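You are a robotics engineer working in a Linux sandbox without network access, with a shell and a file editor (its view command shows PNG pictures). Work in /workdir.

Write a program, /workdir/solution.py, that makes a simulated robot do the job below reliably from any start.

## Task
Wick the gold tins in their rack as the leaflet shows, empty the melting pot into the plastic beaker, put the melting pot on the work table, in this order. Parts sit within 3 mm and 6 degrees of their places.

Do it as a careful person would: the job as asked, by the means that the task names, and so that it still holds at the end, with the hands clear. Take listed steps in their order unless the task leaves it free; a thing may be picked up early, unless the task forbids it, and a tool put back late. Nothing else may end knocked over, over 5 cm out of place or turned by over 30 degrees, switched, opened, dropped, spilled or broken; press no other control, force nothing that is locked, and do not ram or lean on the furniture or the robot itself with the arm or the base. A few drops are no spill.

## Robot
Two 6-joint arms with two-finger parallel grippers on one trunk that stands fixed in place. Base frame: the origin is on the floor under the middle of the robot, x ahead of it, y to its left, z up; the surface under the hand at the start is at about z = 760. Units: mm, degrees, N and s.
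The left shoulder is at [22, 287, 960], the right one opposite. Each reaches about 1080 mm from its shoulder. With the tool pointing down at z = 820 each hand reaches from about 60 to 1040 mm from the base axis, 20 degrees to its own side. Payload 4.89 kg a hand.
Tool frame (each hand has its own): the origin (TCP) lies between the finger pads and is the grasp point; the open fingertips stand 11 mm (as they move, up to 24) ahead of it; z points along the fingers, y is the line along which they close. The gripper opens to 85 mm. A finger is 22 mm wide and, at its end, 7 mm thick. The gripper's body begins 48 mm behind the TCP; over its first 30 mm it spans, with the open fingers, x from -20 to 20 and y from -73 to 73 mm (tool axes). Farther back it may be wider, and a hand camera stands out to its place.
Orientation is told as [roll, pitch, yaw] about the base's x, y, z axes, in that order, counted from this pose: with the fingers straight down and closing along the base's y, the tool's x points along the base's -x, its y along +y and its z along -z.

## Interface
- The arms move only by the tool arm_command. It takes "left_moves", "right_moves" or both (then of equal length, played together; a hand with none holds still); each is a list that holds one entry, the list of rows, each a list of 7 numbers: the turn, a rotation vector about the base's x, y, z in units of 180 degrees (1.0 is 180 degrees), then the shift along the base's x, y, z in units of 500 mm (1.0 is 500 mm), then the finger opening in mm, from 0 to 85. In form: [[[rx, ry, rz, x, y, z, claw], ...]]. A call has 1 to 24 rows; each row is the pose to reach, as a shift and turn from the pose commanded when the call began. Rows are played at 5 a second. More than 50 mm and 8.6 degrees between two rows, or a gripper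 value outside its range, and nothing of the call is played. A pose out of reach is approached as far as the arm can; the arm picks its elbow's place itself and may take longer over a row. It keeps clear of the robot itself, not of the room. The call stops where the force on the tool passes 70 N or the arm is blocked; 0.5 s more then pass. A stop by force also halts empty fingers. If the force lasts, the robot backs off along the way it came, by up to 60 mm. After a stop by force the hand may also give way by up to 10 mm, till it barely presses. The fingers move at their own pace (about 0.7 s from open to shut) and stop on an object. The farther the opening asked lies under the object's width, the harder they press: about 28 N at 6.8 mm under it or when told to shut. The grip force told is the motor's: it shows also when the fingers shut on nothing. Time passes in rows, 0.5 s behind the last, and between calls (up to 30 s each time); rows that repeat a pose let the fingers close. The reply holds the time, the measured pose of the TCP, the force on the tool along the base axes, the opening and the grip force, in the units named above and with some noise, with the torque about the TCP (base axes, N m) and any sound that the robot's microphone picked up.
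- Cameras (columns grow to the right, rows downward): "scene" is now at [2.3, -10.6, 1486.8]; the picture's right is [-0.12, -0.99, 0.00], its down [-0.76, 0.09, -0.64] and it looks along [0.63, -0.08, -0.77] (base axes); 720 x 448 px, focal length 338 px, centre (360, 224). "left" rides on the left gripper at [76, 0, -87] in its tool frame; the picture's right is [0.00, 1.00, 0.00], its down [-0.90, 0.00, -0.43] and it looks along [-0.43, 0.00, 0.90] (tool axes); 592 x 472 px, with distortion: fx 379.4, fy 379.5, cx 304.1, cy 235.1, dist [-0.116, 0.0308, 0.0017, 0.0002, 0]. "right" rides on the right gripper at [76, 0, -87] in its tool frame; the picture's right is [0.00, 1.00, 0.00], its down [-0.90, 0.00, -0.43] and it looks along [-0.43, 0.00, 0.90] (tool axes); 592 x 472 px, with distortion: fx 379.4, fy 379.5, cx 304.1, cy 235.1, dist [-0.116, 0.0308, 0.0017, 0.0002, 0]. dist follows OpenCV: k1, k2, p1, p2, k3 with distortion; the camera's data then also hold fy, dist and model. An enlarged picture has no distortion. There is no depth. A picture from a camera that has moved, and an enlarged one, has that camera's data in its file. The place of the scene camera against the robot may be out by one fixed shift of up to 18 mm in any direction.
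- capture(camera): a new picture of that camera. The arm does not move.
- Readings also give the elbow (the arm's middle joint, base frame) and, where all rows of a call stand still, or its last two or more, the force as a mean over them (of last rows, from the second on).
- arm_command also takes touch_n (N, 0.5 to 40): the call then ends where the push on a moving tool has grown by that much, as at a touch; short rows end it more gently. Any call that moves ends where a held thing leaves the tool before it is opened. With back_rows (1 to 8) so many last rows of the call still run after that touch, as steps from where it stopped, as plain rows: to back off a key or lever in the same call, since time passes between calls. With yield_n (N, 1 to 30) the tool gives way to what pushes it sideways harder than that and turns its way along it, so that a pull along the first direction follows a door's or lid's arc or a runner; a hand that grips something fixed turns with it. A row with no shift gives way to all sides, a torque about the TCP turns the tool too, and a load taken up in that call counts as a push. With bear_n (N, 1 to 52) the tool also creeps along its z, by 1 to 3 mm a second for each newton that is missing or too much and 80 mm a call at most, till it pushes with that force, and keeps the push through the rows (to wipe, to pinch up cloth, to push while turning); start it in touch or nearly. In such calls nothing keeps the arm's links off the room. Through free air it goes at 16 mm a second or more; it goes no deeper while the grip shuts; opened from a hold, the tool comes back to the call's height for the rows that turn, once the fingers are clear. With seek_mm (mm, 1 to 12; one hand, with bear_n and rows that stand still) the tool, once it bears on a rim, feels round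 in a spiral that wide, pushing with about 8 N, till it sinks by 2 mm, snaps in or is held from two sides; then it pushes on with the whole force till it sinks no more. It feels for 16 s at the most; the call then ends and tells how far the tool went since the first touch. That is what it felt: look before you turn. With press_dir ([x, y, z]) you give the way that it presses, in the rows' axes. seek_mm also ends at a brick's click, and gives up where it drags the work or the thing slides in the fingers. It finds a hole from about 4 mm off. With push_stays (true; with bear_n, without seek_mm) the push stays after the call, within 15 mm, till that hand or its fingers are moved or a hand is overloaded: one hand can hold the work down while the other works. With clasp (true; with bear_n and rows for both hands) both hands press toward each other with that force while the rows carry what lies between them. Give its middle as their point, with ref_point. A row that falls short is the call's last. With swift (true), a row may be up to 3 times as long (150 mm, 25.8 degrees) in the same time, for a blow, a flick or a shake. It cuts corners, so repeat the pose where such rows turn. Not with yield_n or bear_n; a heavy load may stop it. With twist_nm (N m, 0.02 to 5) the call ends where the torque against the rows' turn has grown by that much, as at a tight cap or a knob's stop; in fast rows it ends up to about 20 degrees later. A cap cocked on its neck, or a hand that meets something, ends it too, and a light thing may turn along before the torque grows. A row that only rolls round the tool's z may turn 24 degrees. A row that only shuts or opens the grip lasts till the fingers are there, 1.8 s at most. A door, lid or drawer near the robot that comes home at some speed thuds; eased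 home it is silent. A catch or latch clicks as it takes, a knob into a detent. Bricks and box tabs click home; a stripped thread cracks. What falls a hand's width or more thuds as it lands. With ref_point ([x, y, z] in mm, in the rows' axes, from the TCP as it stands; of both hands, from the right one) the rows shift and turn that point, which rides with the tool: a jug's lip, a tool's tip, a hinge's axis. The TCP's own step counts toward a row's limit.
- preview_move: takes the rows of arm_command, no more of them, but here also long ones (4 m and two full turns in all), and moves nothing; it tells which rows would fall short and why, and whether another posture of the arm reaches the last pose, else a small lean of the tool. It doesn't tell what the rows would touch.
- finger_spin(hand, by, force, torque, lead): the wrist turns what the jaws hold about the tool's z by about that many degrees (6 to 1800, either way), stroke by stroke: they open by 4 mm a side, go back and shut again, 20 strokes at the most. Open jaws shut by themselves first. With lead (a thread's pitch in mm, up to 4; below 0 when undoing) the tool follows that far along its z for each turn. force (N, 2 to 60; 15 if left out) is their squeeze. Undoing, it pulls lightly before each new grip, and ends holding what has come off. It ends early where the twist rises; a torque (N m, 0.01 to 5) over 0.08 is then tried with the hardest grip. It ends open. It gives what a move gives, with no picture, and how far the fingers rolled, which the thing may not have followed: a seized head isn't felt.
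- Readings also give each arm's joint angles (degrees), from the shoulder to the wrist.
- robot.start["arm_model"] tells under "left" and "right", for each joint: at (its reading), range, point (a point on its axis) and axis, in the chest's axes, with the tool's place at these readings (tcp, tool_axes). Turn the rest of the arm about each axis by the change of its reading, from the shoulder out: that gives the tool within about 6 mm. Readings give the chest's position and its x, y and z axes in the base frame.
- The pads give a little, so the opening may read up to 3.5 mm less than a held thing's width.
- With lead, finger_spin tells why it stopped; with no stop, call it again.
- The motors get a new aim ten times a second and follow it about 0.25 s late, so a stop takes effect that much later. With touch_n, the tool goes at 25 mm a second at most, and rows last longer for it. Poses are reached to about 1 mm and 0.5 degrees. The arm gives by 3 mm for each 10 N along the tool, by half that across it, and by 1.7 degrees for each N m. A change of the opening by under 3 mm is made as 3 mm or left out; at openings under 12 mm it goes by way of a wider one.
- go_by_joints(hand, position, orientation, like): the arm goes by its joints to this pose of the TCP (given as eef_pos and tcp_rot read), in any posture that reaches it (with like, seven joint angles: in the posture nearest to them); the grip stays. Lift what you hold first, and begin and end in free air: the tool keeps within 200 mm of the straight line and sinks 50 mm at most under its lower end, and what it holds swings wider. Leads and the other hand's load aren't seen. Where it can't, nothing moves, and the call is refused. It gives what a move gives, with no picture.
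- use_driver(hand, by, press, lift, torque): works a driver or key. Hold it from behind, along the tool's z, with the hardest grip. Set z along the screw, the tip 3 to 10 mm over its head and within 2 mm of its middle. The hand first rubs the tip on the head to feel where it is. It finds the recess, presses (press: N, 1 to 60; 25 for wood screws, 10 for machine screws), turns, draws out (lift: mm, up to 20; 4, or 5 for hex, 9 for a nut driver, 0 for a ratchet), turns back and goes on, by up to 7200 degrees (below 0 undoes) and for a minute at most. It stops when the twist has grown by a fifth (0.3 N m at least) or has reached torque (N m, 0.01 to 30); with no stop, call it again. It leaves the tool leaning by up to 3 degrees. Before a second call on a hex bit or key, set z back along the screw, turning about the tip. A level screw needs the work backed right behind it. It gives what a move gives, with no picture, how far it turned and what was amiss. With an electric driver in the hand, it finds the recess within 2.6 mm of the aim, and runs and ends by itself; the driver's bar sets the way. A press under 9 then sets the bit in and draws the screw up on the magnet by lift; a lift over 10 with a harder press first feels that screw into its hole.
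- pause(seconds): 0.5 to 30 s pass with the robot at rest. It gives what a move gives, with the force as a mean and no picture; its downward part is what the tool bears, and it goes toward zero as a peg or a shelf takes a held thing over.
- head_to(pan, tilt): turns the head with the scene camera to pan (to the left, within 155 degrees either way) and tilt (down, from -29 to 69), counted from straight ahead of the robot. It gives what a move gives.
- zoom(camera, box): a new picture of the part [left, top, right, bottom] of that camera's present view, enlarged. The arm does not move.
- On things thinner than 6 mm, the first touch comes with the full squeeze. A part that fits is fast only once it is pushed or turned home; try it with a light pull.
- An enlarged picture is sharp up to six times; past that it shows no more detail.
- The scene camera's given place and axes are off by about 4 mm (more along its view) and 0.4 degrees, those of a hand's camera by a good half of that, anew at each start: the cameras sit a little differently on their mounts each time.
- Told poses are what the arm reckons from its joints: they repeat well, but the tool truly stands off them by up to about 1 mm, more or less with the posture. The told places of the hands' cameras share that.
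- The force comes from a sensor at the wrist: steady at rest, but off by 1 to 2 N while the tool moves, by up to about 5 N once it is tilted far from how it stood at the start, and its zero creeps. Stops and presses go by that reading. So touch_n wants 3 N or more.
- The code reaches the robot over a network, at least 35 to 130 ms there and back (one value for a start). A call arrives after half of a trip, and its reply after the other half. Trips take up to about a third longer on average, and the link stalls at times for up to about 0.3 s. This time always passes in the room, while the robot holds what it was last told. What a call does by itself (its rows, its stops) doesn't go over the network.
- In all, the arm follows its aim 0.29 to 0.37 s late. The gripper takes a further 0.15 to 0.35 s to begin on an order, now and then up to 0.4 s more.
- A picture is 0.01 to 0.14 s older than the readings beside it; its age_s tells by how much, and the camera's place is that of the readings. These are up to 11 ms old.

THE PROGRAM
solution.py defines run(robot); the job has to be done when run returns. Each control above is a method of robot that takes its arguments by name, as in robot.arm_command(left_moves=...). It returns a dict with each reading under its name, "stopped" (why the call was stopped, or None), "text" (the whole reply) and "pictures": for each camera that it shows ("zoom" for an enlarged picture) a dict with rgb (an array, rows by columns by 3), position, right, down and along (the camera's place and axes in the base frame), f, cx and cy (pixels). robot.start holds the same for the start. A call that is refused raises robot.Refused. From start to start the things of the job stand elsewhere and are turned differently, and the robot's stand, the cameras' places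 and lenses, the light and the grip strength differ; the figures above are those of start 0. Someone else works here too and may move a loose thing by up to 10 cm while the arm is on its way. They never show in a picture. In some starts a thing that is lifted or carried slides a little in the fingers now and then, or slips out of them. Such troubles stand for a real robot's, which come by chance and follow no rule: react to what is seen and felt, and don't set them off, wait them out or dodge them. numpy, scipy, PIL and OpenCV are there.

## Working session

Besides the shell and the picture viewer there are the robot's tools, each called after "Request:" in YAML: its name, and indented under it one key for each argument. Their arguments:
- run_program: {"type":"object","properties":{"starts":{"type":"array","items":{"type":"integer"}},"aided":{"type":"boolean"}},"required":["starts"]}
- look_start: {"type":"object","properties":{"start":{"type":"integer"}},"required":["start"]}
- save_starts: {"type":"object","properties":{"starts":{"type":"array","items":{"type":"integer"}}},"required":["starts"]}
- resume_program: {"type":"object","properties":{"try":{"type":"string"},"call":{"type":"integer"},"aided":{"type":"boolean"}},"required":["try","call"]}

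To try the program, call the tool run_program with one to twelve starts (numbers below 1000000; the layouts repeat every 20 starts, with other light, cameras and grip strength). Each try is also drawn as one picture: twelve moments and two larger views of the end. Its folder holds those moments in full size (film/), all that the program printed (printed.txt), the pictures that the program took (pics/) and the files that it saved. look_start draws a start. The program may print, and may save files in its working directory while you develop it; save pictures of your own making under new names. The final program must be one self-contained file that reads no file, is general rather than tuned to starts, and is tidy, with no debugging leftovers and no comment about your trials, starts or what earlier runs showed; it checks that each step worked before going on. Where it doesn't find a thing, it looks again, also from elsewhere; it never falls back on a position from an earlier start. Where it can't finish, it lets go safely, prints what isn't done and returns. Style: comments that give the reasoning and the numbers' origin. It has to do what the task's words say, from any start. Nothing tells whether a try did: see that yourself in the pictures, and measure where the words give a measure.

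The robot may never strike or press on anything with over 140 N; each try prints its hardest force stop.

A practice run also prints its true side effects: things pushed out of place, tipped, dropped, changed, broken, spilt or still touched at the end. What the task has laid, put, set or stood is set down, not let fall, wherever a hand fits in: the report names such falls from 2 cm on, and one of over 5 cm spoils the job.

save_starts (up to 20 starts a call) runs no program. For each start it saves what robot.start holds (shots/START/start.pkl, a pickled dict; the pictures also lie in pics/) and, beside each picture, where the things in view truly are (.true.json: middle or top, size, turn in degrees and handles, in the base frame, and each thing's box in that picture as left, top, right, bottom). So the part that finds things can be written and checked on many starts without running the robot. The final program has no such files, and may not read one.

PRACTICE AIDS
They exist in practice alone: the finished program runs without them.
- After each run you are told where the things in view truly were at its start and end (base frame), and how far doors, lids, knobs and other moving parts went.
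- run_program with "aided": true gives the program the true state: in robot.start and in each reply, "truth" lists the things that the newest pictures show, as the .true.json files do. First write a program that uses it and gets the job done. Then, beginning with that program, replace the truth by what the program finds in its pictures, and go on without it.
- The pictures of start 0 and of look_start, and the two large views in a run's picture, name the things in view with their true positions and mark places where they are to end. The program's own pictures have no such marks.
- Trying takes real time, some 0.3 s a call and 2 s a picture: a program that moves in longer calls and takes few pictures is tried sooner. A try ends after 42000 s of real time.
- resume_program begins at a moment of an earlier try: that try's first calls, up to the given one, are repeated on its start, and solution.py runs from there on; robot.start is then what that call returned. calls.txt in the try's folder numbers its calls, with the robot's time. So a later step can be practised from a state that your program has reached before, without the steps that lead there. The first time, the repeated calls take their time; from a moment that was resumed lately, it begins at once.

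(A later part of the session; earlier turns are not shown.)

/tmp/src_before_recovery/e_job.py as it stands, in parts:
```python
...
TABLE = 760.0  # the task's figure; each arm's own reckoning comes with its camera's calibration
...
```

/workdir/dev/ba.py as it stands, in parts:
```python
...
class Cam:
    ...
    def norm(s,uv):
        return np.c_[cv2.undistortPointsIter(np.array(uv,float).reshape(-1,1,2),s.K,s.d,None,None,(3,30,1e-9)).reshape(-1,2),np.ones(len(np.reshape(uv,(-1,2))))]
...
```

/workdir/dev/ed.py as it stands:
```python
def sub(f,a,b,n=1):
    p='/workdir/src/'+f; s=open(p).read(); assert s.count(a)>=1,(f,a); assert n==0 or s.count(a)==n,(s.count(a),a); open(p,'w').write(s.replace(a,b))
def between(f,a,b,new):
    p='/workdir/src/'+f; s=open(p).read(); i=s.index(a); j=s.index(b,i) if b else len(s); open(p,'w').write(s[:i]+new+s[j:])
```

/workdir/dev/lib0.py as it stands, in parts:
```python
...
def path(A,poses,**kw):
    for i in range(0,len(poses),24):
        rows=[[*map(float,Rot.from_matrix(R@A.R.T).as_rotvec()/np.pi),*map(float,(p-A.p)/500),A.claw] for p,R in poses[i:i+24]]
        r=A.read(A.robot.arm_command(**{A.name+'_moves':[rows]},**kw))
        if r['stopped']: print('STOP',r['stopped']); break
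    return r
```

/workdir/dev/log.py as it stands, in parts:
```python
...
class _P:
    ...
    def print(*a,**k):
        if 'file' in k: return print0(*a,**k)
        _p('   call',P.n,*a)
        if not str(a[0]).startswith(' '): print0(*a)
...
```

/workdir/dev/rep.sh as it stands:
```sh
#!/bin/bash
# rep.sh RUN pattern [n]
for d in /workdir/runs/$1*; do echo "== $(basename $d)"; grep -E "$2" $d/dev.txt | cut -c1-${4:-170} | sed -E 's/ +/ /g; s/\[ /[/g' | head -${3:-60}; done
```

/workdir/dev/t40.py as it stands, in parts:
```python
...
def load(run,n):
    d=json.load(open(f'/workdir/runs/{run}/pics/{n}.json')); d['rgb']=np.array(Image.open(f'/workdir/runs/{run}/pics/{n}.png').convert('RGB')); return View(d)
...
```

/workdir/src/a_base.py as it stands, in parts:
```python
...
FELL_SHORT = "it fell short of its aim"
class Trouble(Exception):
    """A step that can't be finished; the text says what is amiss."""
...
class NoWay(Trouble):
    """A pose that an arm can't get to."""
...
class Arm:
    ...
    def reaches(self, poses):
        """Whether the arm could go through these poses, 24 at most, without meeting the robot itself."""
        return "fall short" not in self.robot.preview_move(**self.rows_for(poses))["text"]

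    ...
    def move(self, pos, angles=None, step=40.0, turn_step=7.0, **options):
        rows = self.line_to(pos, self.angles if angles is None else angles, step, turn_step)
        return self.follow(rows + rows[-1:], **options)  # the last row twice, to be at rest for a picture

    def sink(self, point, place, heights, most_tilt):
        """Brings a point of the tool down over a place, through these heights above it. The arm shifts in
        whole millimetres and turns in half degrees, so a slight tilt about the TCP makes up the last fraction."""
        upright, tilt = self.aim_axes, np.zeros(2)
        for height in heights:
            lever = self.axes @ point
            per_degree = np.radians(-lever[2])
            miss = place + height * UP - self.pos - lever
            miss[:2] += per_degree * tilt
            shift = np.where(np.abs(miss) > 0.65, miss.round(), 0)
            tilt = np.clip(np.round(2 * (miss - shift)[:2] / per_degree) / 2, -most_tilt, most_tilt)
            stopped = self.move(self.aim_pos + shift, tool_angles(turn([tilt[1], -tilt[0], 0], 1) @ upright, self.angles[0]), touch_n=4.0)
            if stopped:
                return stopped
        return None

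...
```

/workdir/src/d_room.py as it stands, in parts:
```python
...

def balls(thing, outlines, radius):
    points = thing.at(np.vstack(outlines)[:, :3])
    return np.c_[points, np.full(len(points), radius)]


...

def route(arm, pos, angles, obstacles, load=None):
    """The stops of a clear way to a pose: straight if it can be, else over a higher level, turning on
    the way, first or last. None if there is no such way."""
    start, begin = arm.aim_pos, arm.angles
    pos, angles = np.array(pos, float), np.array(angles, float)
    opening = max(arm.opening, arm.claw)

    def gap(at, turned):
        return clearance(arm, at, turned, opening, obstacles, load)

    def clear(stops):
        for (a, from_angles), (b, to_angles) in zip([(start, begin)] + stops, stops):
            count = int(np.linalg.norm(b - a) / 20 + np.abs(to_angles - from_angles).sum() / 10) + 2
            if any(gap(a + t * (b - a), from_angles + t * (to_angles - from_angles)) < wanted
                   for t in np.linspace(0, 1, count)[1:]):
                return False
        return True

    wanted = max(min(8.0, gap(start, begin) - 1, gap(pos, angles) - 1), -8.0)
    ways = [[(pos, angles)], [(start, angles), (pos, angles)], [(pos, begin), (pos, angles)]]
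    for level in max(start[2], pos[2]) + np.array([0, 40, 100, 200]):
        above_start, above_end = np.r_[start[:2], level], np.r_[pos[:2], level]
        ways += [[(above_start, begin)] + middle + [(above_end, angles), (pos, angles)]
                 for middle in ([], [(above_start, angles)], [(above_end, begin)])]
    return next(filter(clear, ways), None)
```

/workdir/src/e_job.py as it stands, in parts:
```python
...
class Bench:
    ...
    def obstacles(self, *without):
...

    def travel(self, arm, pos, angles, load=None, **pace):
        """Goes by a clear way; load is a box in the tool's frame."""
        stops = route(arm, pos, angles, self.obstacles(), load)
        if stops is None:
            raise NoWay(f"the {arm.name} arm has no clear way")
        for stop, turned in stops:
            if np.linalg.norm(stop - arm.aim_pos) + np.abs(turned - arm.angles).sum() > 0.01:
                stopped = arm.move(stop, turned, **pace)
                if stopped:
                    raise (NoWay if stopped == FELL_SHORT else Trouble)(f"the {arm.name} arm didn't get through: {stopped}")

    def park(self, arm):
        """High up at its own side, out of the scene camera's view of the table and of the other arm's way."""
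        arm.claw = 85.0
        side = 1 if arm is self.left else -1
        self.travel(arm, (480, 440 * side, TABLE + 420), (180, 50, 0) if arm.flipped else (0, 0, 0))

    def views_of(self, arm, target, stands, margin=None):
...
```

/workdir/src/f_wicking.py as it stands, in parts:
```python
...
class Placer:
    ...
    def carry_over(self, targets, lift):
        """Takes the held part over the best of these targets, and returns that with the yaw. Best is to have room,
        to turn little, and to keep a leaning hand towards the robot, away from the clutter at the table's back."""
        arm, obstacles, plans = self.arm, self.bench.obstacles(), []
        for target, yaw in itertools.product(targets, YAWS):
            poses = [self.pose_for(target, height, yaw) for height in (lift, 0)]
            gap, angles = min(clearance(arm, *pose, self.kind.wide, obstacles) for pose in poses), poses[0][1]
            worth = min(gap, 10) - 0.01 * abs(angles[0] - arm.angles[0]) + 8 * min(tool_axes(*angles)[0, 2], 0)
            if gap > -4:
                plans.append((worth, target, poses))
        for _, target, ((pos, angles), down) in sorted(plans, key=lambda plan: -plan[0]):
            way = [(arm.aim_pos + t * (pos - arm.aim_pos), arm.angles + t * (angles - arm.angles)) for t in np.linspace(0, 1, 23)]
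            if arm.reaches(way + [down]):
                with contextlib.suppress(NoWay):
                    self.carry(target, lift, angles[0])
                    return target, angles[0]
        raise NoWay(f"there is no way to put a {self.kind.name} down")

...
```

```bash
cd /workdir; cat src/g_pouring.py
```

```text
# ---------------------------------------------------------------- emptying the pot

# The handle is two wires, between which the pot can swing in the fingers. Gripped near the bowl with the tool
# leaning this much, the handle's end comes up against the gripper's body, which stops the swing.
HANDLE_GRIP, HANDLE_LEAN, PAD_MIDDLE = 107.0, 63.0, 4.5
FULL_ROLL = 88.0  # of the pot, whose wall is level at about 75 degrees
MOST_ROLL = 91.0  # of the hand; further over, the handle would swing free
DIP = 18.0  # a hand this much steeper clears the rack's pins, while the pot's hook stays 30 mm over the table
WIDE, RELEASE = 55.0, 46.0  # openings 10 and 6 mm clear of each wire
RISE = 45.0  # which has the fingertips 20 mm over the wires
FAR_FOOT = np.array([POT_FOOT, 0, -POT_DEPTH])  # the edge of the pot's foot that is farthest from the hand
CARRY_LEVEL = 195.0  # of the pot's rim over the table: its bottom then clears the beaker by 30 mm


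def swung(pot, degrees):
    """The held pot, in the tool's frame, with its bowl swung up about the pads."""
    pads, swing = np.array([0, 0, PAD_MIDDLE]), turn([0, 1, 0], degrees)
    return Thing(pads + swing @ (pot.pos - pads), swing @ pot.axes)


def fit_held_pot(view, held):
    """The pot sags in the fingers by a few degrees, and may slide along its handle or twist about it. Its rim
    has edges close beside each other, so all such poses are tried before the best are fitted."""
    shifts = np.array(list(itertools.product([0], (-1.5, 0, 1.5), np.arange(-6, 7, 1.5)))) @ held.axes.T
    guesses = []
    for sag, slide, twist in itertools.product(np.arange(-4.5, 22, 1.5), range(-4, 17, 4), range(-15, 16, 3)):
        pot = swung(Thing(held.at([slide, 0, 0]), held.axes @ turn([1, 0, 0], twist)), -sag)
        guesses.append(slide_to_edges(POT_RIM[::2], pot, [view], shifts, 0.8, 0.03))
    guesses.sort(key=lambda pot: -pot.support)
    return max((fit(POT_RIM, guess, [view], [2] * 6, (2.5, 1.2)) for guess in guesses[:16]), key=lambda pot: pot.support)


def fit_standing_pot(view, place):
    """It may lean on something with the edge of its foot, which raises its rim."""
    leans = [(0, 0), *itertools.product((5, 10), range(0, 360, 60))]
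    guesses = [Thing(place.pos + np.radians(lean) * POT_FOOT * UP, turn(spin(way)[:, 0], lean) @ place.axes)
               for lean, way in leans]
    return max((fit_pot(guess, [view], (3, 3, 2, 3, 3, 3)) for guess in guesses), key=lambda pot: pot.support)


def yellow(view, point, half):
    """log(green / blue) within half mm of a point in a picture."""
    steps = np.linspace(-half, half, 13) * pixels_per_mm(view, point)
    return float(np.median(sample(hues(view), view.project(point) + np.dstack(np.meshgrid(steps, steps)))[..., 1]))


class Pourer:
    """The left hand handles the pot, while the right hand's camera keeps an eye on the beaker."""

    def __init__(self, bench):
        self.bench, self.arm = bench, bench.left
        self.held = None  # the pot in the tool's frame
        self.origin = None  # where it stood at first
        self.dry = None  # how yellow the empty beaker looks
        self.spots = []  # bare places for the pot, with the room round each
        self.tried = []  # places where it has been lowered

    def pour(self):
        self.look_round()
        self.persist(self.empty)

    def put_away(self):
        self.persist(self.set_down)

    def persist(self, step):
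        """Does a step with the pot in the hand, taking the pot anew if it slips or doesn't sit or stand well."""
        bench, arm = self.bench, self.arm
        for _ in range(4):
            try:
                if self.held is None:
                    self.take()
                return step()
            except Lost as lost:
                print("  lost", lost)
                reason = str(lost)
            if self.held is not None and self.holds():
                self.give_up()
            arm.claw = WIDE
            arm.move(arm.pos + HOVER * UP, step=10.0)
            if self.held is not None:
                place, self.held = self.held.carried_by(arm.pos, arm.axes).pos, None
                bench.find_pot([], place)
        raise Trouble(reason)

    def look_round(self):
        """Finds room for the pot behind the boards, and the beaker anew, before the pot is in the hand."""
        bench, views = self.bench, []
        table = bench.table[self.arm]
        middle = np.r_[(bench.rack.pos + bench.store[BAR])[:2] / 2 + [120, 0], table]
        grid = Grid(middle + [0, 100, 0], (220, 320), 1.5)
        for shift in ((0, 0, 0), (0, 150, 0), (60, 300, 0)):
            for arm, yaws in ((bench.right, (0, 35)), (bench.left, (-50, -10))):
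                views += bench.views_of(arm, middle + shift, [(390, yaw, 18) for yaw in yaws])
                bench.park(arm)
            room = bare_cloth(views, grid, table) if views else np.zeros(grid.xy.shape[:2])
            spots = best_places(grid, room[None], [0], table, 12, 30)
            self.spots = [spot for spot in spots if spot.support > POT_FOOT + 8]
            if self.spots:
                break
        else:
            raise Trouble("there is no bare place on the table for the pot")
        print("  spots", len(views), [(s.pos[:2].round(), round(s.support)) for s in self.spots[:4]])
        self.watch_beaker()
        self.dry = self.beaker_yellow()

    def watch_beaker(self):
        """Leaves the right hand looking at the beaker, which may have been moved by up to 10 cm."""
        bench = self.bench
        if not bench.measure_beaker(bench.right, bench.beaker):
            bench.find_beaker(bench.right, [], bench.beaker.pos, 110)

    def beaker_stays(self):
        beaker = self.bench.beaker
        view = self.bench.right.look(beaker.pos - 30 * UP, 75)
        seen = fit(beaker_outline, beaker, [view], (2, 2, 0, 0, 0, 0), (2.5, 1.2), 0.015)
        print("  stays", beaker_shows(seen, view), seen.pos - beaker.pos)
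        return beaker_shows(seen, view) > BEAKER_SHOWS and apart(seen.pos, beaker.pos) < 3

    def beaker_yellow(self):
        beaker = self.bench.beaker
        return yellow(self.bench.right.look(beaker.pos - 30 * UP, 75), beaker.at([0, 0, 8 - BEAKER_HEIGHT]), 18)

    def grasp_pose(self):
        """With the hand dipped only if it has no room otherwise. The pot then sags by as much when lifted."""
        pot = self.bench.pot
        for dip in (0, DIP):
            angles = (pot.yaw + 180, HANDLE_LEAN - dip, 0)
            pos = pot.at([-HANDLE_GRIP, 0, HANDLE_LEVEL]) - PAD_MIDDLE * tool_axes(*angles)[:, 2]
            if all(clearance(self.arm, pos + high * UP, angles, WIDE, self.bench.obstacles(pot)) > 1 for high in (0, HOVER)):
                return pos, angles
        raise Trouble("there is no room to grip the melting pot")

    def holds(self):
        return 28 < self.arm.opening < 40  # across both wires

    def take(self):
        bench, arm = self.bench, self.arm
        if not arm.flipped:
            arm.flip(arm.pos, (180, 50, 0))
        for _ in range(4):
            arm.claw = WIDE
            pos, angles = self.grasp_pose()
            bench.travel(arm, pos + HOVER * UP, angles)
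            pot = fit_pot(bench.pot, [arm.look()], (3, 3, 0, 0, 0, 2))
            if pot.support > 0.45:
                bench.pot = pot
                pos, angles = self.grasp_pose()
                if not (arm.move(pos + 25 * UP, angles, step=10.0, touch_n=8.0) or arm.move(pos, step=4.0, touch_n=3.0)):
                    arm.grip(0)
                    print("  pot grip", arm.opening, arm.squeeze, arm.pos - pos, pot.support)
                    if self.holds():
                        self.held = swung(pot.seen_from(arm.pos, arm.axes), angles[1] - HANDLE_LEAN)
                        self.origin, bench.pot = self.origin or pot, None
                        arm.move(pos + 12 * UP, step=2.0)
                        rise = bench.table[arm] + CARRY_LEVEL - pot.pos[2]
                        arm.move(pos + rise * UP, (angles[0], HANDLE_LEAN, 0), step=6.0, turn_step=2.5)
                        self.measure_held()
                        return
                    arm.grip(WIDE)
                arm.move(pos + HOVER * UP, step=10.0)
            bench.find_pot([], bench.pot.pos)
        raise Trouble("the melting pot can't be gripped")

    def measure_held(self):
        """Measures the pot in the hand anew. Returns the picture, in the tool's frame."""
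        view = self.arm.look().in_hand()
        best = fit_held_pot(view, self.held)
        print("  pot held", best.pos.round(1), tool_angles(best.axes.T, 180).round(1), best.support, self.arm.opening)
        if best.support < 0.5 or not self.holds():
            raise Lost("the melting pot isn't in the hand as it should be")
        # The rim tells its yaw poorly, but the pads keep the handle in their plane.
        self.held = Thing(best.pos, tool_axes(180, *tool_angles(best.axes.T, 180)[1:]).T)
        return view

    def attitude(self):
        """The tool's lean and roll that have the held pot level."""
        return tool_angles(self.held.axes.T, 180)[1:]

    def wax_left(self):
        """The far half of the bowl's floor is in view. Its yellow is 0.6 under wax, 0.1 for bare steel."""
        view = self.measure_held()
        return yellow(view, self.held.at([24, 0, 4 - POT_DEPTH]), 12) > 0.35

    def pose_for(self, point, place, yaw, roll=0.0):
        """The tool's pose that has this point of the pot at a place, with the handle level, pointing
        away from the yaw, and the pot rolled about it to the right."""
        angles = np.r_[yaw + 180, self.attitude() - [0, roll]]
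        return place - tool_axes(*angles) @ self.held.at(point), angles

    def carry(self, pos, angles):
        """Slowly, so that the wax doesn't slop."""
        self.bench.travel(self.arm, pos, angles, step=12.0, turn_step=2.5)

    def within_reach(self, poses, margin=20.0):
        """With a margin towards the robot and to both sides, as the pot may yet slide in the fingers."""
        return all(self.arm.reaches([(pos + margin * np.array(way), angles) for pos, angles in poses])
                   for way in ((0, 0, 0), (-1, -0.7, 0), (-1, 0.7, 0)))

    def pour_pose(self, yaw, roll):
        """The pot pours to its right, where the right camera sees past it. The lip stays 10 mm short of the
        beaker's middle, as the stream arches, and sinks as the bowl's bottom swings clear of the beaker."""
        lip = self.bench.beaker.pos + spin(yaw) @ [0, 10, np.interp(roll, [0, 40, 60, 80], [80, 45, 28, 22])]
        return self.pose_for([0, -POT_LIP, 0], lip, yaw, roll)

    def plan_pour(self, failed):
        """The yaw nearest to the pot's own at which the whole pour has room."""
        obstacles = self.bench.obstacles(self.bench.beaker)
        for yaw in sorted(set(range(-70, 41, 10)) - failed, key=lambda yaw: abs(yaw - self.origin.yaw)):
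            poses = [self.pour_pose(yaw, roll) for roll in np.linspace(0, FULL_ROLL, 24)]
            if min(clearance(self.arm, *pose, 40, obstacles) for pose in poses[::4] + poses[-1:]) > 10 and self.within_reach(poses):
                print("  pour plan", yaw, self.origin.yaw)
                return yaw
        raise Trouble("there is no room to pour")

    def roll(self, yaw, last, step):
        """Rolls the pot on or back, by so many degrees a row."""
        first = self.attitude()[1] - self.arm.angles[2]
        rolls = np.linspace(first, last, int(abs(last - first) / step) + 2)[1:]
        stopped = self.arm.follow([self.pour_pose(yaw, roll) for roll in rolls])
        if stopped:
            raise (NoWay if stopped == FELL_SHORT else Trouble)(f"the pour was stopped: {stopped}")

    def tip(self, yaw):
        """One pour. The beaker may be moved meanwhile, so it is looked at until just before the wax runs, at
        about 40 degrees. False if it was no longer there."""
        if not self.beaker_stays():
            return False
        self.bench.travel(self.arm, *self.pour_pose(yaw, 0), step=6.0, turn_step=2.0)
        self.roll(yaw, 20, 2.0)
        there = self.beaker_stays()
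        if there:
            self.measure_held()
            self.roll(yaw, min(FULL_ROLL, MOST_ROLL + self.attitude()[1]), 0.7)
            self.bench.robot.pause(seconds=5)  # for the last drops
        self.roll(yaw, 0, 3.0 if there else 2.0)
        return there

    def level(self):
        """Levels the pot about its lip, and raises it to where it is carried."""
        lip = self.held.carried_by(self.arm.aim_pos, self.arm.aim_axes).at([0, -POT_LIP, 0])
        lip[2] = self.bench.table[self.arm] + CARRY_LEVEL
        self.arm.move(*self.pose_for([0, -POT_LIP, 0], lip, self.arm.angles[0] - 180), step=6.0, turn_step=2.5)

    def empty(self):
        arm, failed = self.arm, set()
        aside = arm.aim_pos, arm.angles
        for attempt in range(6):
            yaw = self.plan_pour(failed)
            pos, angles = self.pour_pose(yaw, 0)
            try:
                self.carry(np.r_[pos[:2], aside[0][2]], angles)
                self.measure_held()
                there = self.tip(yaw)
            except NoWay:
                failed.add(yaw)
                self.level()
                continue
            self.level()
            if not there:
                self.carry(*aside)
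                self.watch_beaker()
            elif not self.wax_left():
                rise = self.beaker_yellow() - self.dry  # about 0.14, seen through the beaker's wall
                print("  wax rise", rise, self.dry)
                if rise < 0.04:
                    raise Trouble("the melting pot is empty, but no wax shows in the beaker")
                return
            elif MOST_ROLL + self.attitude()[1] < FULL_ROLL - 5:
                raise Lost("the melting pot has twisted too far to be emptied")
        raise Trouble("the wax couldn't be got into the beaker")

    def landing_pose(self, place, dip, lift, swing):
        """The tool's pose with the far edge of the pot's foot this high over its place. With the hand dipped,
        that edge lands first; as the hand sinks on, the pot swings in the pads until it stands flat."""
        angles = np.r_[place.yaw + 180, self.attitude() - [dip, 0]]
        return place.at(FAR_FOOT) + lift * UP - tool_axes(*angles) @ swung(self.held, swing).at(FAR_FOOT), angles

    def landings(self):
        """Places for the pot, each with the hand's dip; the roomiest first."""
        obstacles, plans = self.bench.obstacles(), []
        nearest = KDTree(obstacles[:, :3])
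        for spot, yaw in itertools.product(self.spots, range(-80, 61, 5)):
            place = Thing(spot.pos + POT_DEPTH * UP, spin(yaw))
            distances, which = nearest.query(pot_balls(place)[:, :3])
            pot_gap = (distances - obstacles[which, 3]).min()
            for dip in (0, DIP) if pot_gap > 5 else ():
                gap = min(pot_gap, clearance(self.arm, *self.landing_pose(place, dip, -2, dip), RELEASE, obstacles))
                if gap > 3:
                    plans.append((min(gap, 18) + min(spot.support, 68) - 0.05 * abs(yaw) - 0.15 * dip, place, dip))
                if gap > 18:
                    break
        print("  plans", len(plans), [(round(p[0]), p[1].pos[:2].round().tolist(), round(p[1].yaw), p[2]) for p in sorted(plans, key=lambda plan: -plan[0])[:3]])
        return [plan[1:] for plan in sorted(plans, key=lambda plan: -plan[0])]

    def can_land(self, place, dip, margin):
        """Whether the hand can come down with the pot, dipping on the way, and rise again without it."""
        way = [self.landing_pose(place, dip * share, 130 - 115 * share, 0) for share in np.linspace(0, 1, 5)]
        pos, angles = self.landing_pose(place, dip, -2, dip)
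        way += [(pos, angles), (pos + RISE * UP, angles)]
        obstacles = self.bench.obstacles()
        return all(clearance(self.arm, *pose, RELEASE, obstacles) > 3 for pose in way) and self.within_reach(way, margin)

    def set_down(self):
        bench, arm = self.bench, self.arm
        bench.park(bench.right)
        for margin, (place, dip) in itertools.product((20.0, 0.0), self.landings()):
            if all(apart(place.pos, other.pos) > 25 for other in self.tried) and self.can_land(place, dip, margin):
                with contextlib.suppress(NoWay):
                    print("  set plan", margin, place.pos, place.yaw, dip)
                    self.carry_over(place)
                    self.measure_held()
                    self.tried.append(place)
                    if self.lower(place, dip):
                        break
                    self.level()
        else:
            raise Trouble("there is no room to set the pot down")
        self.let_go(place)
        bench.pot = fit_standing_pot(arm.look(), place)
        print("  pot stands", bench.pot.support, bench.pot.tilt, bench.pot.pos - place.pos)
        if bench.pot.support < 0.5 or bench.pot.tilt > 3:  # standing flat, it is measured to about 1 degree
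            raise Lost("the melting pot doesn't stand flat on the table")

    def carry_over(self, place):
        self.carry(*self.pose_for([0, 0, 0], np.r_[place.pos[:2], self.bench.table[self.arm] + CARRY_LEVEL], place.yaw))

    def lower(self, place, dip=0.0):
        """Stands the pot on a place. False if it has come down on something higher. The wrist hardly feels
        that, as the pot swings up in the pads, so the camera has to tell."""
        arm = self.arm
        if arm.move(*self.landing_pose(place, dip, 15, 0), step=10.0, turn_step=2.5, touch_n=8.0):
            return False
        for swing in sorted({0, 0.6 * dip}):  # any further, and the far side of the rim would be out of the picture
            arm.move(*self.landing_pose(place, dip, -1, swing), step=2.0, touch_n=7.0)
        pot = fit_held_pot(arm.look().in_hand(), swung(self.held, 0.6 * dip + 10)).carried_by(arm.pos, arm.axes)
        print("  lower", dip, pot.support, pot.at(FAR_FOOT) - place.at(FAR_FOOT), np.degrees(pot.axes[2]).round(1), arm.force)
        if pot.support < 0.5 or pot.at(FAR_FOOT)[2] > place.at(FAR_FOOT)[2] + 6:
            return False
        if dip:  # the pads are 60 mm over the edge that the pot turns about, and 120 mm behind it
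            arm.move(arm.aim_pos + pot.axes[2, 0] * place.axes @ [60, 0, 120], step=2.0, touch_n=7.0)
        return True

    def let_go(self, place):
        self.arm.grip(RELEASE)
        self.held, self.bench.pot = None, place
        self.arm.move(self.arm.pos + RISE * UP, step=8.0)

    def give_up(self):
        """Levels the pot and stands it back where it was."""
        self.level()
        self.carry_over(self.origin)
        with contextlib.suppress(Lost):
            self.measure_held()
        self.lower(self.origin)
        self.let_go(self.origin)


# ---------------------------------------------------------------- the whole job

def run(robot):
    bench = Bench(robot)
    tins, wicks, bars = Placer(bench, bench.left, TIN), Placer(bench, bench.right, WICK), Placer(bench, bench.right, BAR)
    pourer = Pourer(bench)
    steps = [("seating the tins", lambda: seat_tins(bench, tins)),
             ("standing the wicks and laying the bars", lambda: thread_wicks(bench, wicks, bars)),
             ("emptying the melting pot", pourer.pour),
             ("putting the melting pot on the table", pourer.put_away)]
    for number, (_, step) in enumerate(steps):
        try:
            step()
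        except (Trouble, robot.Refused) as trouble:
            print(f"Stopped, as {trouble}. Not done: {', '.join(name for name, _ in steps[number:])}.")
            break
    else:
        print("The tins are wicked, the wax is in the beaker and the melting pot stands on the table.")
    for arm in (bench.right, bench.left):
        try:
            for hand in (tins, wicks, bars, pourer):
                if hand.arm is arm and hand.held is not None:
                    hand.give_up()
            bench.park(arm)
        except (Trouble, robot.Refused) as trouble:
            print(f"The {arm.name} hand couldn't be cleared away, as {trouble}.")
```

```bash
cd /workdir; cat dev/log.py; python3 -c "
import pickle,numpy as np
m=pickle.load(open('runs/045_start312/moves.pkl','rb'))
print(type(m),len(m))
for x in m[-22:]: print(str(x)[:400])
"
```

```text
# ---- dev logging
import pickle as _pk, sys as _sys, traceback as _tb
np.set_printoptions(suppress=True); _LOG=[]; _run=run; _fit=fit; _out=open('dev.txt','w')
def _p(*a): print(*a,file=_out,flush=True)
print0=print
def _vd(v): return {k:x for k,x in v.__dict__.items() if k!='cache'}
_T=[0]
def fit(outline,guess,views,*a,**k):
    r=_fit(outline,guess,views,*a,**k); who=_sys._getframe(1).f_code.co_name
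    name=outline.__name__ if callable(outline) else next((n for n,x in globals().items() if x is outline),'?')
    _LOG.append((who,name,[_vd(v) for v in views],guess.__dict__.copy(),r.__dict__.copy()))
    if who not in('<listcomp>','<genexpr>','fit_beaker') and not(who=='measure' and a[0][3]): _p(len(_LOG)-1,'t%.0f'%_T[0],who,name,r.pos.round(2),'d',(r.pos-guess.pos).round(2),'rot',np.degrees(Rotation.from_matrix(r.axes@guess.axes.T).as_rotvec()).round(1),'s%.2f'%r.support)
    return r
_MOVES=[]; _follow=Arm.follow
def _f(s,poses,**k):
    try: return _follow(s,poses,**k)
    finally: _MOVES.append((_sys._getframe(2).f_code.co_name,s.name,_T[0],np.array(poses[-1][0]),np.array(poses[-1][1]),s.pos,s.axes,s.joints,s.force,s.opening,s.squeeze,k))
Arm.follow=_f
class _P:
    def __init__(s,r): s.r=r; s.n=0
    def __getattr__(s,n):
        f=getattr(s.r,n)
        if n in('start','Refused'): return f
        def g(**k):
            r=f(**k); s.n+=1; _T[0]=r.get('time',_T[0])
            if r.get('stopped') and 'as much as was asked' not in r['stopped']: _p('   call',s.n,'t%.0f'%_T[0],'STOP',r['stopped'][:200])
            snd=[l for l in r.get('text','').split('\n') if 'sound' in l.lower() or 'hear' in l.lower()]
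            if snd: _p('   call',s.n,snd)
            return r
        return g
def run(robot):
    global print
    P=_P(robot)
    def print(*a,**k):
        if 'file' in k: return print0(*a,**k)
        _p('   call',P.n,*a)
        if not str(a[0]).startswith(' '): print0(*a)
    try: _run(P)
    except Exception: _p(_tb.format_exc()); print0(_tb.format_exc()[-100:])
    _pk.dump(_LOG,open('fits.pkl','wb')); _pk.dump(_MOVES,open('moves.pkl','wb'))
<class 'list'> 90
('lower', 'left', 208.4, array([385.5908448 ,  10.28868976, 799.66555655]), array([-30.00251122,  -1.57818721,  -0.0954128 ]), array([385.6,  10.4, 803.8]), array([[-8.63099687e-01,  5.04527624e-01,  2.26010607e-02],
       [ 5.04354735e-01,  8.63395551e-01, -1.32069935e-02],
       [-2.61769483e-02,  8.67361738e-19, -9.99657325e-01]]), array([ 36.8,  22.1,   0. , 120.2, 143.8,  90.1,   6.5]), arr
('let_go', 'left', 210.3, array([385.6,  10.4, 803.8]), array([-30.00251122,  -1.57818721,  -0.0954128 ]), array([385.5,  10.4, 803.9]), array([[-0.86810237,  0.49545867,  0.0303148 ],
       [ 0.49515685,  0.86863151, -0.01729126],
       [-0.0348995 ,  0.        , -0.99939083]]), array([ 36.9,  22.1,   0. , 120.5, 144.5,  90.3,   7.1]), array([0.6, 0.2, 1.2]), 46.4, 0.0, {})
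('let_go', 'left', 212.6, array([385.5,  10.4, 873.9]), array([-30.00251122,  -1.57818721,  -0.0954128 ]), array([385. ,  10.4, 874.4]), array([[-0.86723683,  0.49697396,  0.03028458],
       [ 0.49667122,  0.86776545, -0.01734414],
       [-0.0348995 ,  0.        , -0.99939083]]), array([ 36.9,  14.1,   0. , 117.3, 133.4,  90.3,   7.1]), array([ 0.1, -0.2,  0.4]), 46.4, 0.1, {})
('travel', 'left', 214.0, array([373.09125039,  17.50842726, 884.07796223]), array([-30.00251122,   2.51434987,   0.        ]), array([372.4,  18. , 884.8]), array([[-0.86712584,  0.49685465, -0.03504617],
       [ 0.49660765,  0.86782676,  0.01604856],
       [ 0.03838781, -0.00348808, -0.99925683]]), array([ 36.7,  12.7,   0. , 115.8, 126.4,  89.6,   6.9]), array([ 0.5, -0.3, -0.1]), 46.4, 0.2, 
('travel', 'left', 219.6, array([ 480.,  440., 1180.]), array([0., 0., 0.]), array([ 479.6,  440. , 1180.2]), array([[-0.99997411, -0.00175751,  0.00697819],
       [-0.00174529,  0.99999693,  0.00175751],
       [-0.00698126,  0.00174529, -0.99997411]]), array([-21.4, -12.6,   0. ,  95.8,  83.6,  89.9, -21.3]), array([-0.1, -0.1,  0.2]), 85.2, 0.0, {})
('travel', 'right', 222.2, array([ 249.01614171, -409.3241634 , 1155.55970581]), array([-30.       ,  -4.5290118,   0.       ]), array([ 261.9, -410.2, 1156. ]), array([[-0.87799893,  0.47431576,  0.06436179],
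       [ 0.47275371,  0.88034791, -0.03861975],
       [-0.07497873, -0.00348083, -0.99717906]]), array([-39.9, -50.4,   0. , 116.5,  70.4,  89.3, -11.6]), array([ 0.2, -0.4, -0.2]), 85.2, 0
('travel', 'right', 224.9, array([ 283.63183004, -328.40168014, 1116.05870979]), array([-50.       , -19.5290118,   0.       ]), array([ 283.4, -328.5, 1116.1]), array([[-0.60717766,  0.76416621,  0.21768165],
       [ 0.72104665,  0.64501099, -0.25308604],
       [-0.33380686,  0.00329043, -0.94263575]]), array([  6. , -44.7,   0. , 125.5,  92.2, 105.9,  54.3]), array([-0.1,  0.4,  0.2]), 85.2, 0
('travel', 'right', 227.5, array([ 418.90407174, -311.58036631, 1131.09406778]), array([-75.       , -14.5290118,   0.       ]), array([ 419.1, -311.5, 1130.7]), array([[-0.25220683,  0.96535732,  0.06691009],
       [ 0.93472005,  0.26092602, -0.24128001],
       [-0.25038   ,  0.00168974, -0.96814617]]), array([  5.4, -18.5,   0. , 108.9,  93. , 104.3,  79.9]), array([-0.3, -0.4, -0.1]), 85.2, 0
('travel', 'right', 231.1, array([ 249.01614171, -509.3241634 , 1185.55970581]), array([-30.       ,  -4.5290118,   0.       ]), array([ 248.6, -508.6, 1185.6]), array([[-0.86149087,  0.50277493,  0.07106935],
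       [ 0.50139966,  0.86441036, -0.03732453],
       [-0.08019892,  0.00347941, -0.99677281]]), array([-70. , -48.1,   0. , 111.2,  66.6,  86.9, -39.7]), array([0.9, 0.3, 0.4]), 85.2, 0.0,
('travel', 'right', 232.9, array([ 283.63183004, -428.40168014, 1146.05870979]), array([-50.       , -19.5290118,   0.       ]), array([ 266.3, -468.8, 1166.5]), array([[-0.75067799,  0.64117256,  0.15931196],
       [ 0.62766423,  0.76739484, -0.13093044],
       [-0.20620419,  0.00170782, -0.97850749]]), array([-58.5, -54.5,   0. , 117.7,  74.5,  86.1, -18.2]), array([-0.4,  0.2, -0.3]), 85.2, 0
('travel', 'right', 233.9, array([ 418.90407174, -411.58036631, 1161.09406778]), array([-75.       , -14.5290118,   0.       ]), array([ 266.2, -468.8, 1166.5]), array([[-0.75067799,  0.64117256,  0.15931196],
       [ 0.62766423,  0.76739484, -0.13093044],
       [-0.20620419,  0.00170782, -0.97850749]]), array([-58.6, -54.5,   0. , 117.7,  74.4,  86.1, -18.3]), array([-0.7,  0.5, -0.2]), 85.2, 0
('travel', 'right', 235.4, array([ 405.29890311, -161.14416609,  956.9539086 ]), array([-130.       ,   -9.5290118,    0.       ]), array([ 266.2, -468.8, 1166.5]), array([[-0.75067799,  0.64117256,  0.15931196],
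       [ 0.62766423,  0.76739484, -0.13093044],
       [-0.20620419,  0.00170782, -0.97850749]]), array([-58.6, -54.5,   0. , 117.7,  74.4,  86.1, -18.3]), array([-0.9,  0.5, -0.4]), 85.2
('travel', 'right', 236.4, array([ 340.85383965, -114.53875052,  943.27386278]), array([-90.       , -16.5290118,   0.       ]), array([ 266.2, -468.8, 1166.5]), array([[-0.75067799,  0.64117256,  0.15931196],
       [ 0.62766423,  0.76739484, -0.13093044],
       [-0.20620419,  0.00170782, -0.97850749]]), array([-58.6, -54.5,   0. , 117.7,  74.4,  86.1, -18.3]), array([-0.6,  0.6, -0.3]), 85.2, 0
('travel', 'right', 237.4, array([ 253.59636231, -150.80306426,  943.27386278]), array([-45.       , -16.5290118,   0.       ]), array([ 266.2, -468.8, 1166.5]), array([[-0.75067799,  0.64117256,  0.15931196],
       [ 0.62766423,  0.76739484, -0.13093044],
       [-0.20620419,  0.00170782, -0.97850749]]), array([-58.6, -54.5,   0. , 117.7,  74.4,  86.1, -18.3]), array([-0.6,  0.6, -0.2]), 85.2, 0
('travel', 'right', 238.4, array([ 289.19605265, -238.13287304,  944.17300904]), array([0.       , 0.4709882, 0.       ]), array([ 266.2, -468.8, 1166.5]), array([[-0.75067799,  0.64117256,  0.15931196],
       [ 0.62766423,  0.76739484, -0.13093044],
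       [-0.20620419,  0.00170782, -0.97850749]]), array([-58.6, -54.5,   0. , 117.7,  74.4,  86.1, -18.3]), array([-0.5,  0.4, -0.1]), 85.2, 0.2, {}
('travel', 'right', 240.0, array([399.0810659 , -14.8496915 , 930.53786171]), array([0.       , 5.4709882, 0.       ]), array([ 266.2, -468.8, 1166.5]), array([[-0.75067799,  0.64117256,  0.15931196],
       [ 0.62766423,  0.76739484, -0.13093044],
       [-0.20620419,  0.00170782, -0.97850749]]), array([-58.6, -54.5,   0. , 117.7,  74.4,  86.1, -18.3]), array([-0.6,  0.6, -0.2]), 85.2, 0.0, {})
('travel', 'right', 241.0, array([406.80661666,   1.94811885, 930.53786171]), array([-50.       ,   5.4709882,   0.       ]), array([ 266.2, -468.8, 1166.5]), array([[-0.75067799,  0.64117256,  0.15931196],
       [ 0.62766423,  0.76739484, -0.13093044],
       [-0.20620419,  0.00170782, -0.97850749]]), array([-58.6, -54.5,   0. , 117.7,  74.4,  86.1, -18.3]), array([-0.7,  0.5, -0.1]), 85.2, 0.1,
('travel', 'right', 242.1, array([354.40709596, -89.65114067, 977.09228764]), array([48.30181331, -9.5290118 ,  0.        ]), array([ 266.2, -468.8, 1166.5]), array([[-0.75067799,  0.64117256,  0.15931196],
       [ 0.62766423,  0.76739484, -0.13093044],
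       [-0.20620419,  0.00170782, -0.97850749]]), array([-58.6, -54.5,   0. , 117.7,  74.4,  86.1, -18.3]), array([-0.6,  0.6, -0.1]), 85.2, 0.2,
('travel', 'right', 243.1, array([ 358.03867595,  -14.90284071, 1043.3009736 ]), array([0.       , 5.4709882, 0.       ]), array([ 266.4, -467.9, 1165.8]), array([[-0.75067799,  0.64117256,  0.15931196],
       [ 0.62766423,  0.76739484, -0.13093044],
       [-0.20620419,  0.00170782, -0.97850749]]), array([-58.2, -54.5,   0. , 117.8,  74.6,  86.2, -17.9]), array([-0.8,  0.2, -0.7]), 85.2, 0.0, {}
('travel', 'right', 244.2, array([ 389.3512566,   39.6687516, 1043.3009736]), array([-60.       ,   5.4709882,   0.       ]), array([ 266.5, -468. , 1165.8]), array([[-0.75067799,  0.64117256,  0.15931196],
       [ 0.62766423,  0.76739484, -0.13093044],
       [-0.20620419,  0.00170782, -0.97850749]]), array([-58.2, -54.5,   0. , 117.8,  74.6,  86.2, -18. ]), array([-0.5, -0.1, -0.5]), 85.2, 0.0,
('travel', 'right', 245.2, array([ 290.36552368, -161.59432995, 1020.33922597]), array([ 48.30181331, -19.5290118 ,   0.        ]), array([ 266.5, -468. , 1165.8]), array([[-0.75067799,  0.64117256,  0.15931196],
       [ 0.62766423,  0.76739484, -0.13093044],
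       [-0.20620419,  0.00170782, -0.97850749]]), array([-58.2, -54.5,   0. , 117.8,  74.6,  86.2, -18. ]), array([-0.7,  0.2, -0.4]), 85.2
('travel', 'right', 248.2, array([ 480., -440., 1180.]), array([0., 0., 0.]), array([ 479.9, -440. , 1179.5]), array([[-0.99998477,  0.00524503, -0.00171787],
       [ 0.00523596,  0.99997254,  0.00524503],
       [ 0.00174533,  0.00523596, -0.99998477]]), array([-21.5, -12.3,   0. ,  95.5,  83. ,  89.7, -21.2]), array([0.6, 0.3, 0.3]), 85.2, 0.1, {})
```

View /workdir/runs/045_start312/film.png

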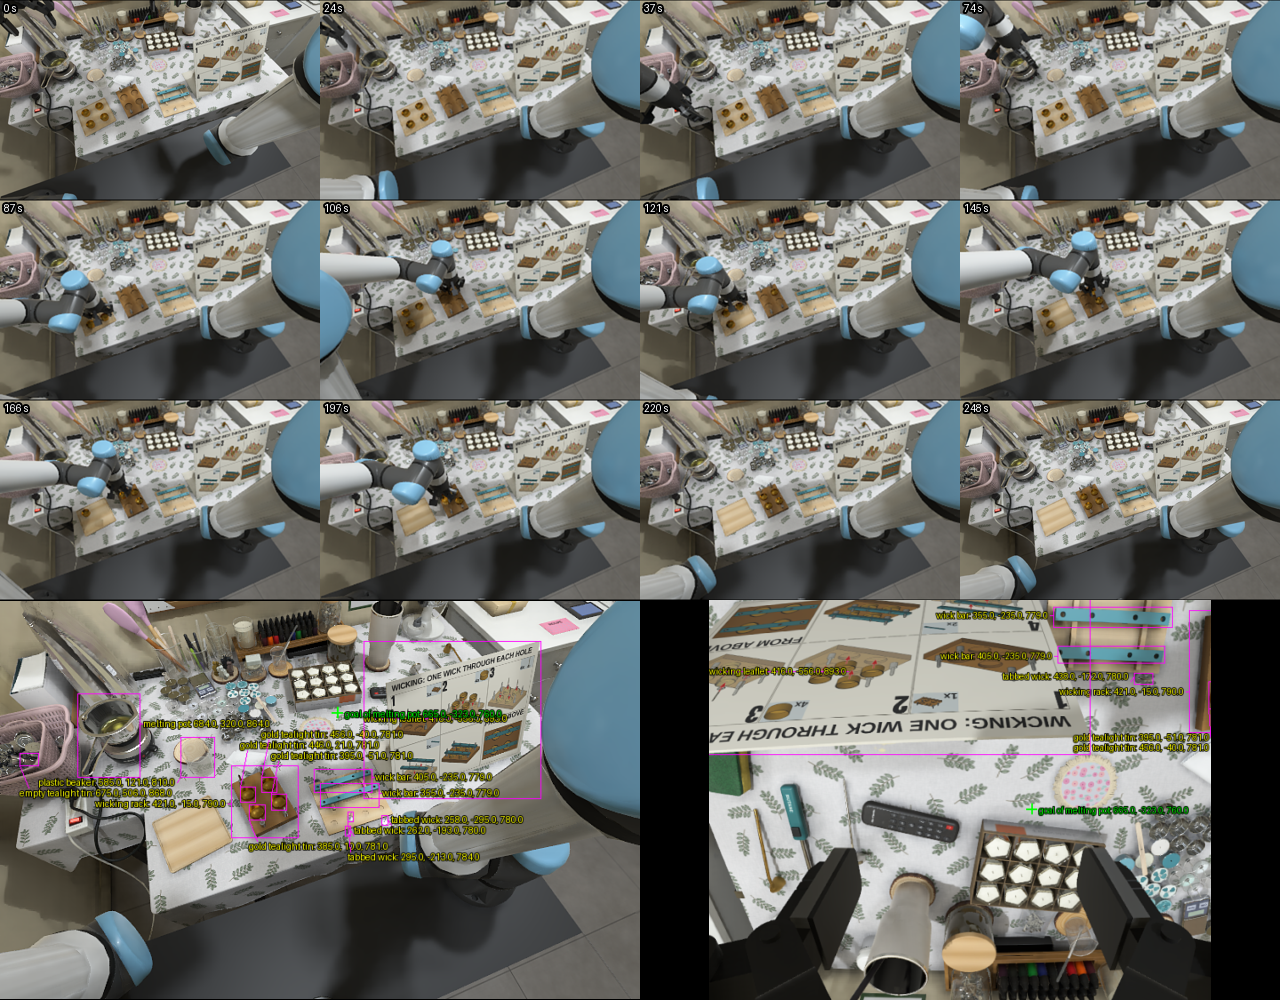

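```bash
cd /workdir; cat dev/ed.py; python3 - <<'EOF'
import sys; sys.path.insert(0,'dev')
from ed import *
sub('d_room.py','''def route(arm, pos, angles, obstacles, load=None):
    """The stops of a clear way to a pose: straight if it can be, else over a higher level, turning on
    the way, first or last. None if there is no such way."""''','''def routes(arm, pos, angles, obstacles, load=None):
    """Clear ways to a pose, each as its stops: straight, then over a higher level, then also drawing away from
    the trunk first; turning on the way, first or last."""''')
sub('d_room.py','''    for level in max(start[2], pos[2]) + np.array([0, 40, 100, 200]):
        above_start, above_end = np.r_[start[:2], level], np.r_[pos[:2], level]
''','''    levels = max(start[2], pos[2]) + np.array([0, 40, 100, 200])
    for ahead, level in itertools.product(sorted({start[0], max(start[0], AT_EASE)}), levels):
        above_start, above_end = np.array([ahead, start[1], level]), np.r_[pos[:2], level]
''')
sub('d_room.py','''    return next(filter(clear, ways), None)''','''    return filter(clear, ways)''')
sub('d_room.py','''

def balls(thing''','''AT_EASE = 480.0  # with the hand this far ahead, the elbow is well clear of the trunk and the head


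def balls(thing''')
between('e_job.py','''    def travel(self''','''    def park(self''','''    def travel(self, arm, pos, angles, load=None, **pace):
        """Goes by a clear way; load is a box in the tool's frame. Only the robot knows where an arm would come
        too close to it, so if the first way falls short, it is asked about the others."""
        for ask in (False, True):
            ways = routes(arm, pos, angles, self.obstacles(), load)
            stops = next((way for way in ways if not ask or arm.reaches(arm.along(way))), None)
            if stops is None:
                break
            stopped = arm.move_by(stops, **pace)
            print("  short", ask, stopped, len(stops), arm.pos, pos) if stopped or ask else 0
            if not stopped:
                return
            if stopped != FELL_SHORT:
                raise Trouble(f"the {arm.name} arm didn't get through: {stopped}")
        raise NoWay(f"the {arm.name} arm has no clear way")

''')
sub('e_job.py','(480, 440 * side, TABLE + 420)','(AT_EASE, 440 * side, TABLE + 420)')
sub('a_base.py','''    def sink(self''','''    def move_by(self, stops, **pace):
        """Straight moves from stop to stop. Returns why the arm stopped early, or None."""
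        for pos, angles in stops:
            if np.linalg.norm(pos - self.aim_pos) + np.abs(angles - self.angles).sum() > 0.01:
                stopped = self.move(pos, angles, **pace)
                if stopped:
                    return stopped
        return None

    def along(self, stops):
        """At most 24 poses along the way by these stops."""
        shares = np.linspace(0, 1, 24 // len(stops) + 1)[1:]
        legs = zip([(self.aim_pos, self.angles)] + stops, stops)
        return [(a + t * (b - a), begin + t * (end - begin)) for (a, begin), (b, end) in legs for t in shares]

    def sink(self''')
EOF
grep -n "route(" src/*.py dev/*.py | head; grep -n "def between" -A8 dev/ed.py; sed -n 1,12p src/d_room.py; grep -n "def park" -B3 -A3 src/e_job.py
```

```text
def sub(f,a,b,n=1):
    p='/workdir/src/'+f; s=open(p).read(); assert s.count(a)>=1,(f,a); assert n==0 or s.count(a)==n,(s.count(a),a); open(p,'w').write(s.replace(a,b))
def between(f,a,b,new):
    p='/workdir/src/'+f; s=open(p).read(); i=s.index(a); j=s.index(b,i) if b else len(s); open(p,'w').write(s[:i]+new+s[j:])
dev/sol.py:1079:def route(arm, pos, angles, obstacles, load=None):
dev/sol.py:1209:        stops = route(arm, pos, angles, self.obstacles(), load)
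3:def between(f,a,b,new):
4-    p='/workdir/src/'+f; s=open(p).read(); i=s.index(a); j=s.index(b,i) if b else len(s); open(p,'w').write(s[:i]+new+s[j:])
# ---------------------------------------------------------------- keeping clear
# An obstacle is an array of balls (x, y, z, radius). Big or tippy things get a margin in their radius.

HAND_BOXES = [((-53, -39, -200), (39, 39, -80)), ((38, -17, -126), (102, 17, -80))]  # the gripper's base; the camera
AT_EASE = 480.0  # with the hand this far ahead, the elbow is well clear of the trunk and the head


def balls(thing, outlines, radius):
    points = thing.at(np.vstack(outlines)[:, :3])
    return np.c_[points, np.full(len(points), radius)]


115-                raise Trouble(f"the {arm.name} arm didn't get through: {stopped}")
116-        raise NoWay(f"the {arm.name} arm has no clear way")
117-
118:    def park(self, arm):
119-        """High up at its own side, out of the scene camera's view of the table and of the other arm's way."""
120-        arm.claw = 85.0
121-        side = 1 if arm is self.left else -1
```

```bash
cd /workdir; python3 - <<'EOF'
import sys; sys.path.insert(0,'dev')
from ed import *
sub('f_wicking.py','''            way = [(arm.aim_pos + t * (pos - arm.aim_pos), arm.angles + t * (angles - arm.angles)) for t in np.linspace(0, 1, 23)]
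            if arm.reaches(way + [down]):''','''            if arm.reaches(arm.along([(pos, angles)])[1:] + [down]):''')
EOF
./build.sh dev/log.py; cat build.sh; dev/rep.sh 045 "(lost|doubt|STOP| aside|Stopped)" 12 170
```

```text
#!/bin/bash
cd /workdir; python3 - "$@" <<'P'
import glob,sys
s='\n\n'.join(open(f).read() for f in sorted(glob.glob('src/*.py')))
open('dev/sol.py','w').write(s)
open('solution.py','w').write(s+''.join(open(f).read() for f in sys.argv[1:]))
P
== 045_start310
== 045_start311
== 045_start312
 call 127 Stopped, as the rack can't be made out. Not done: standing the wicks and laying the bars, emptying the melting pot, putting the melting pot on the table.
== 045_start313
== 045_start314
== 045_start315
== 045_start316
== 045_start317
== 045_start318
== 045_start319
 call 71 lost there is no tin between the fingers [456.6 273.1 866.3]
```

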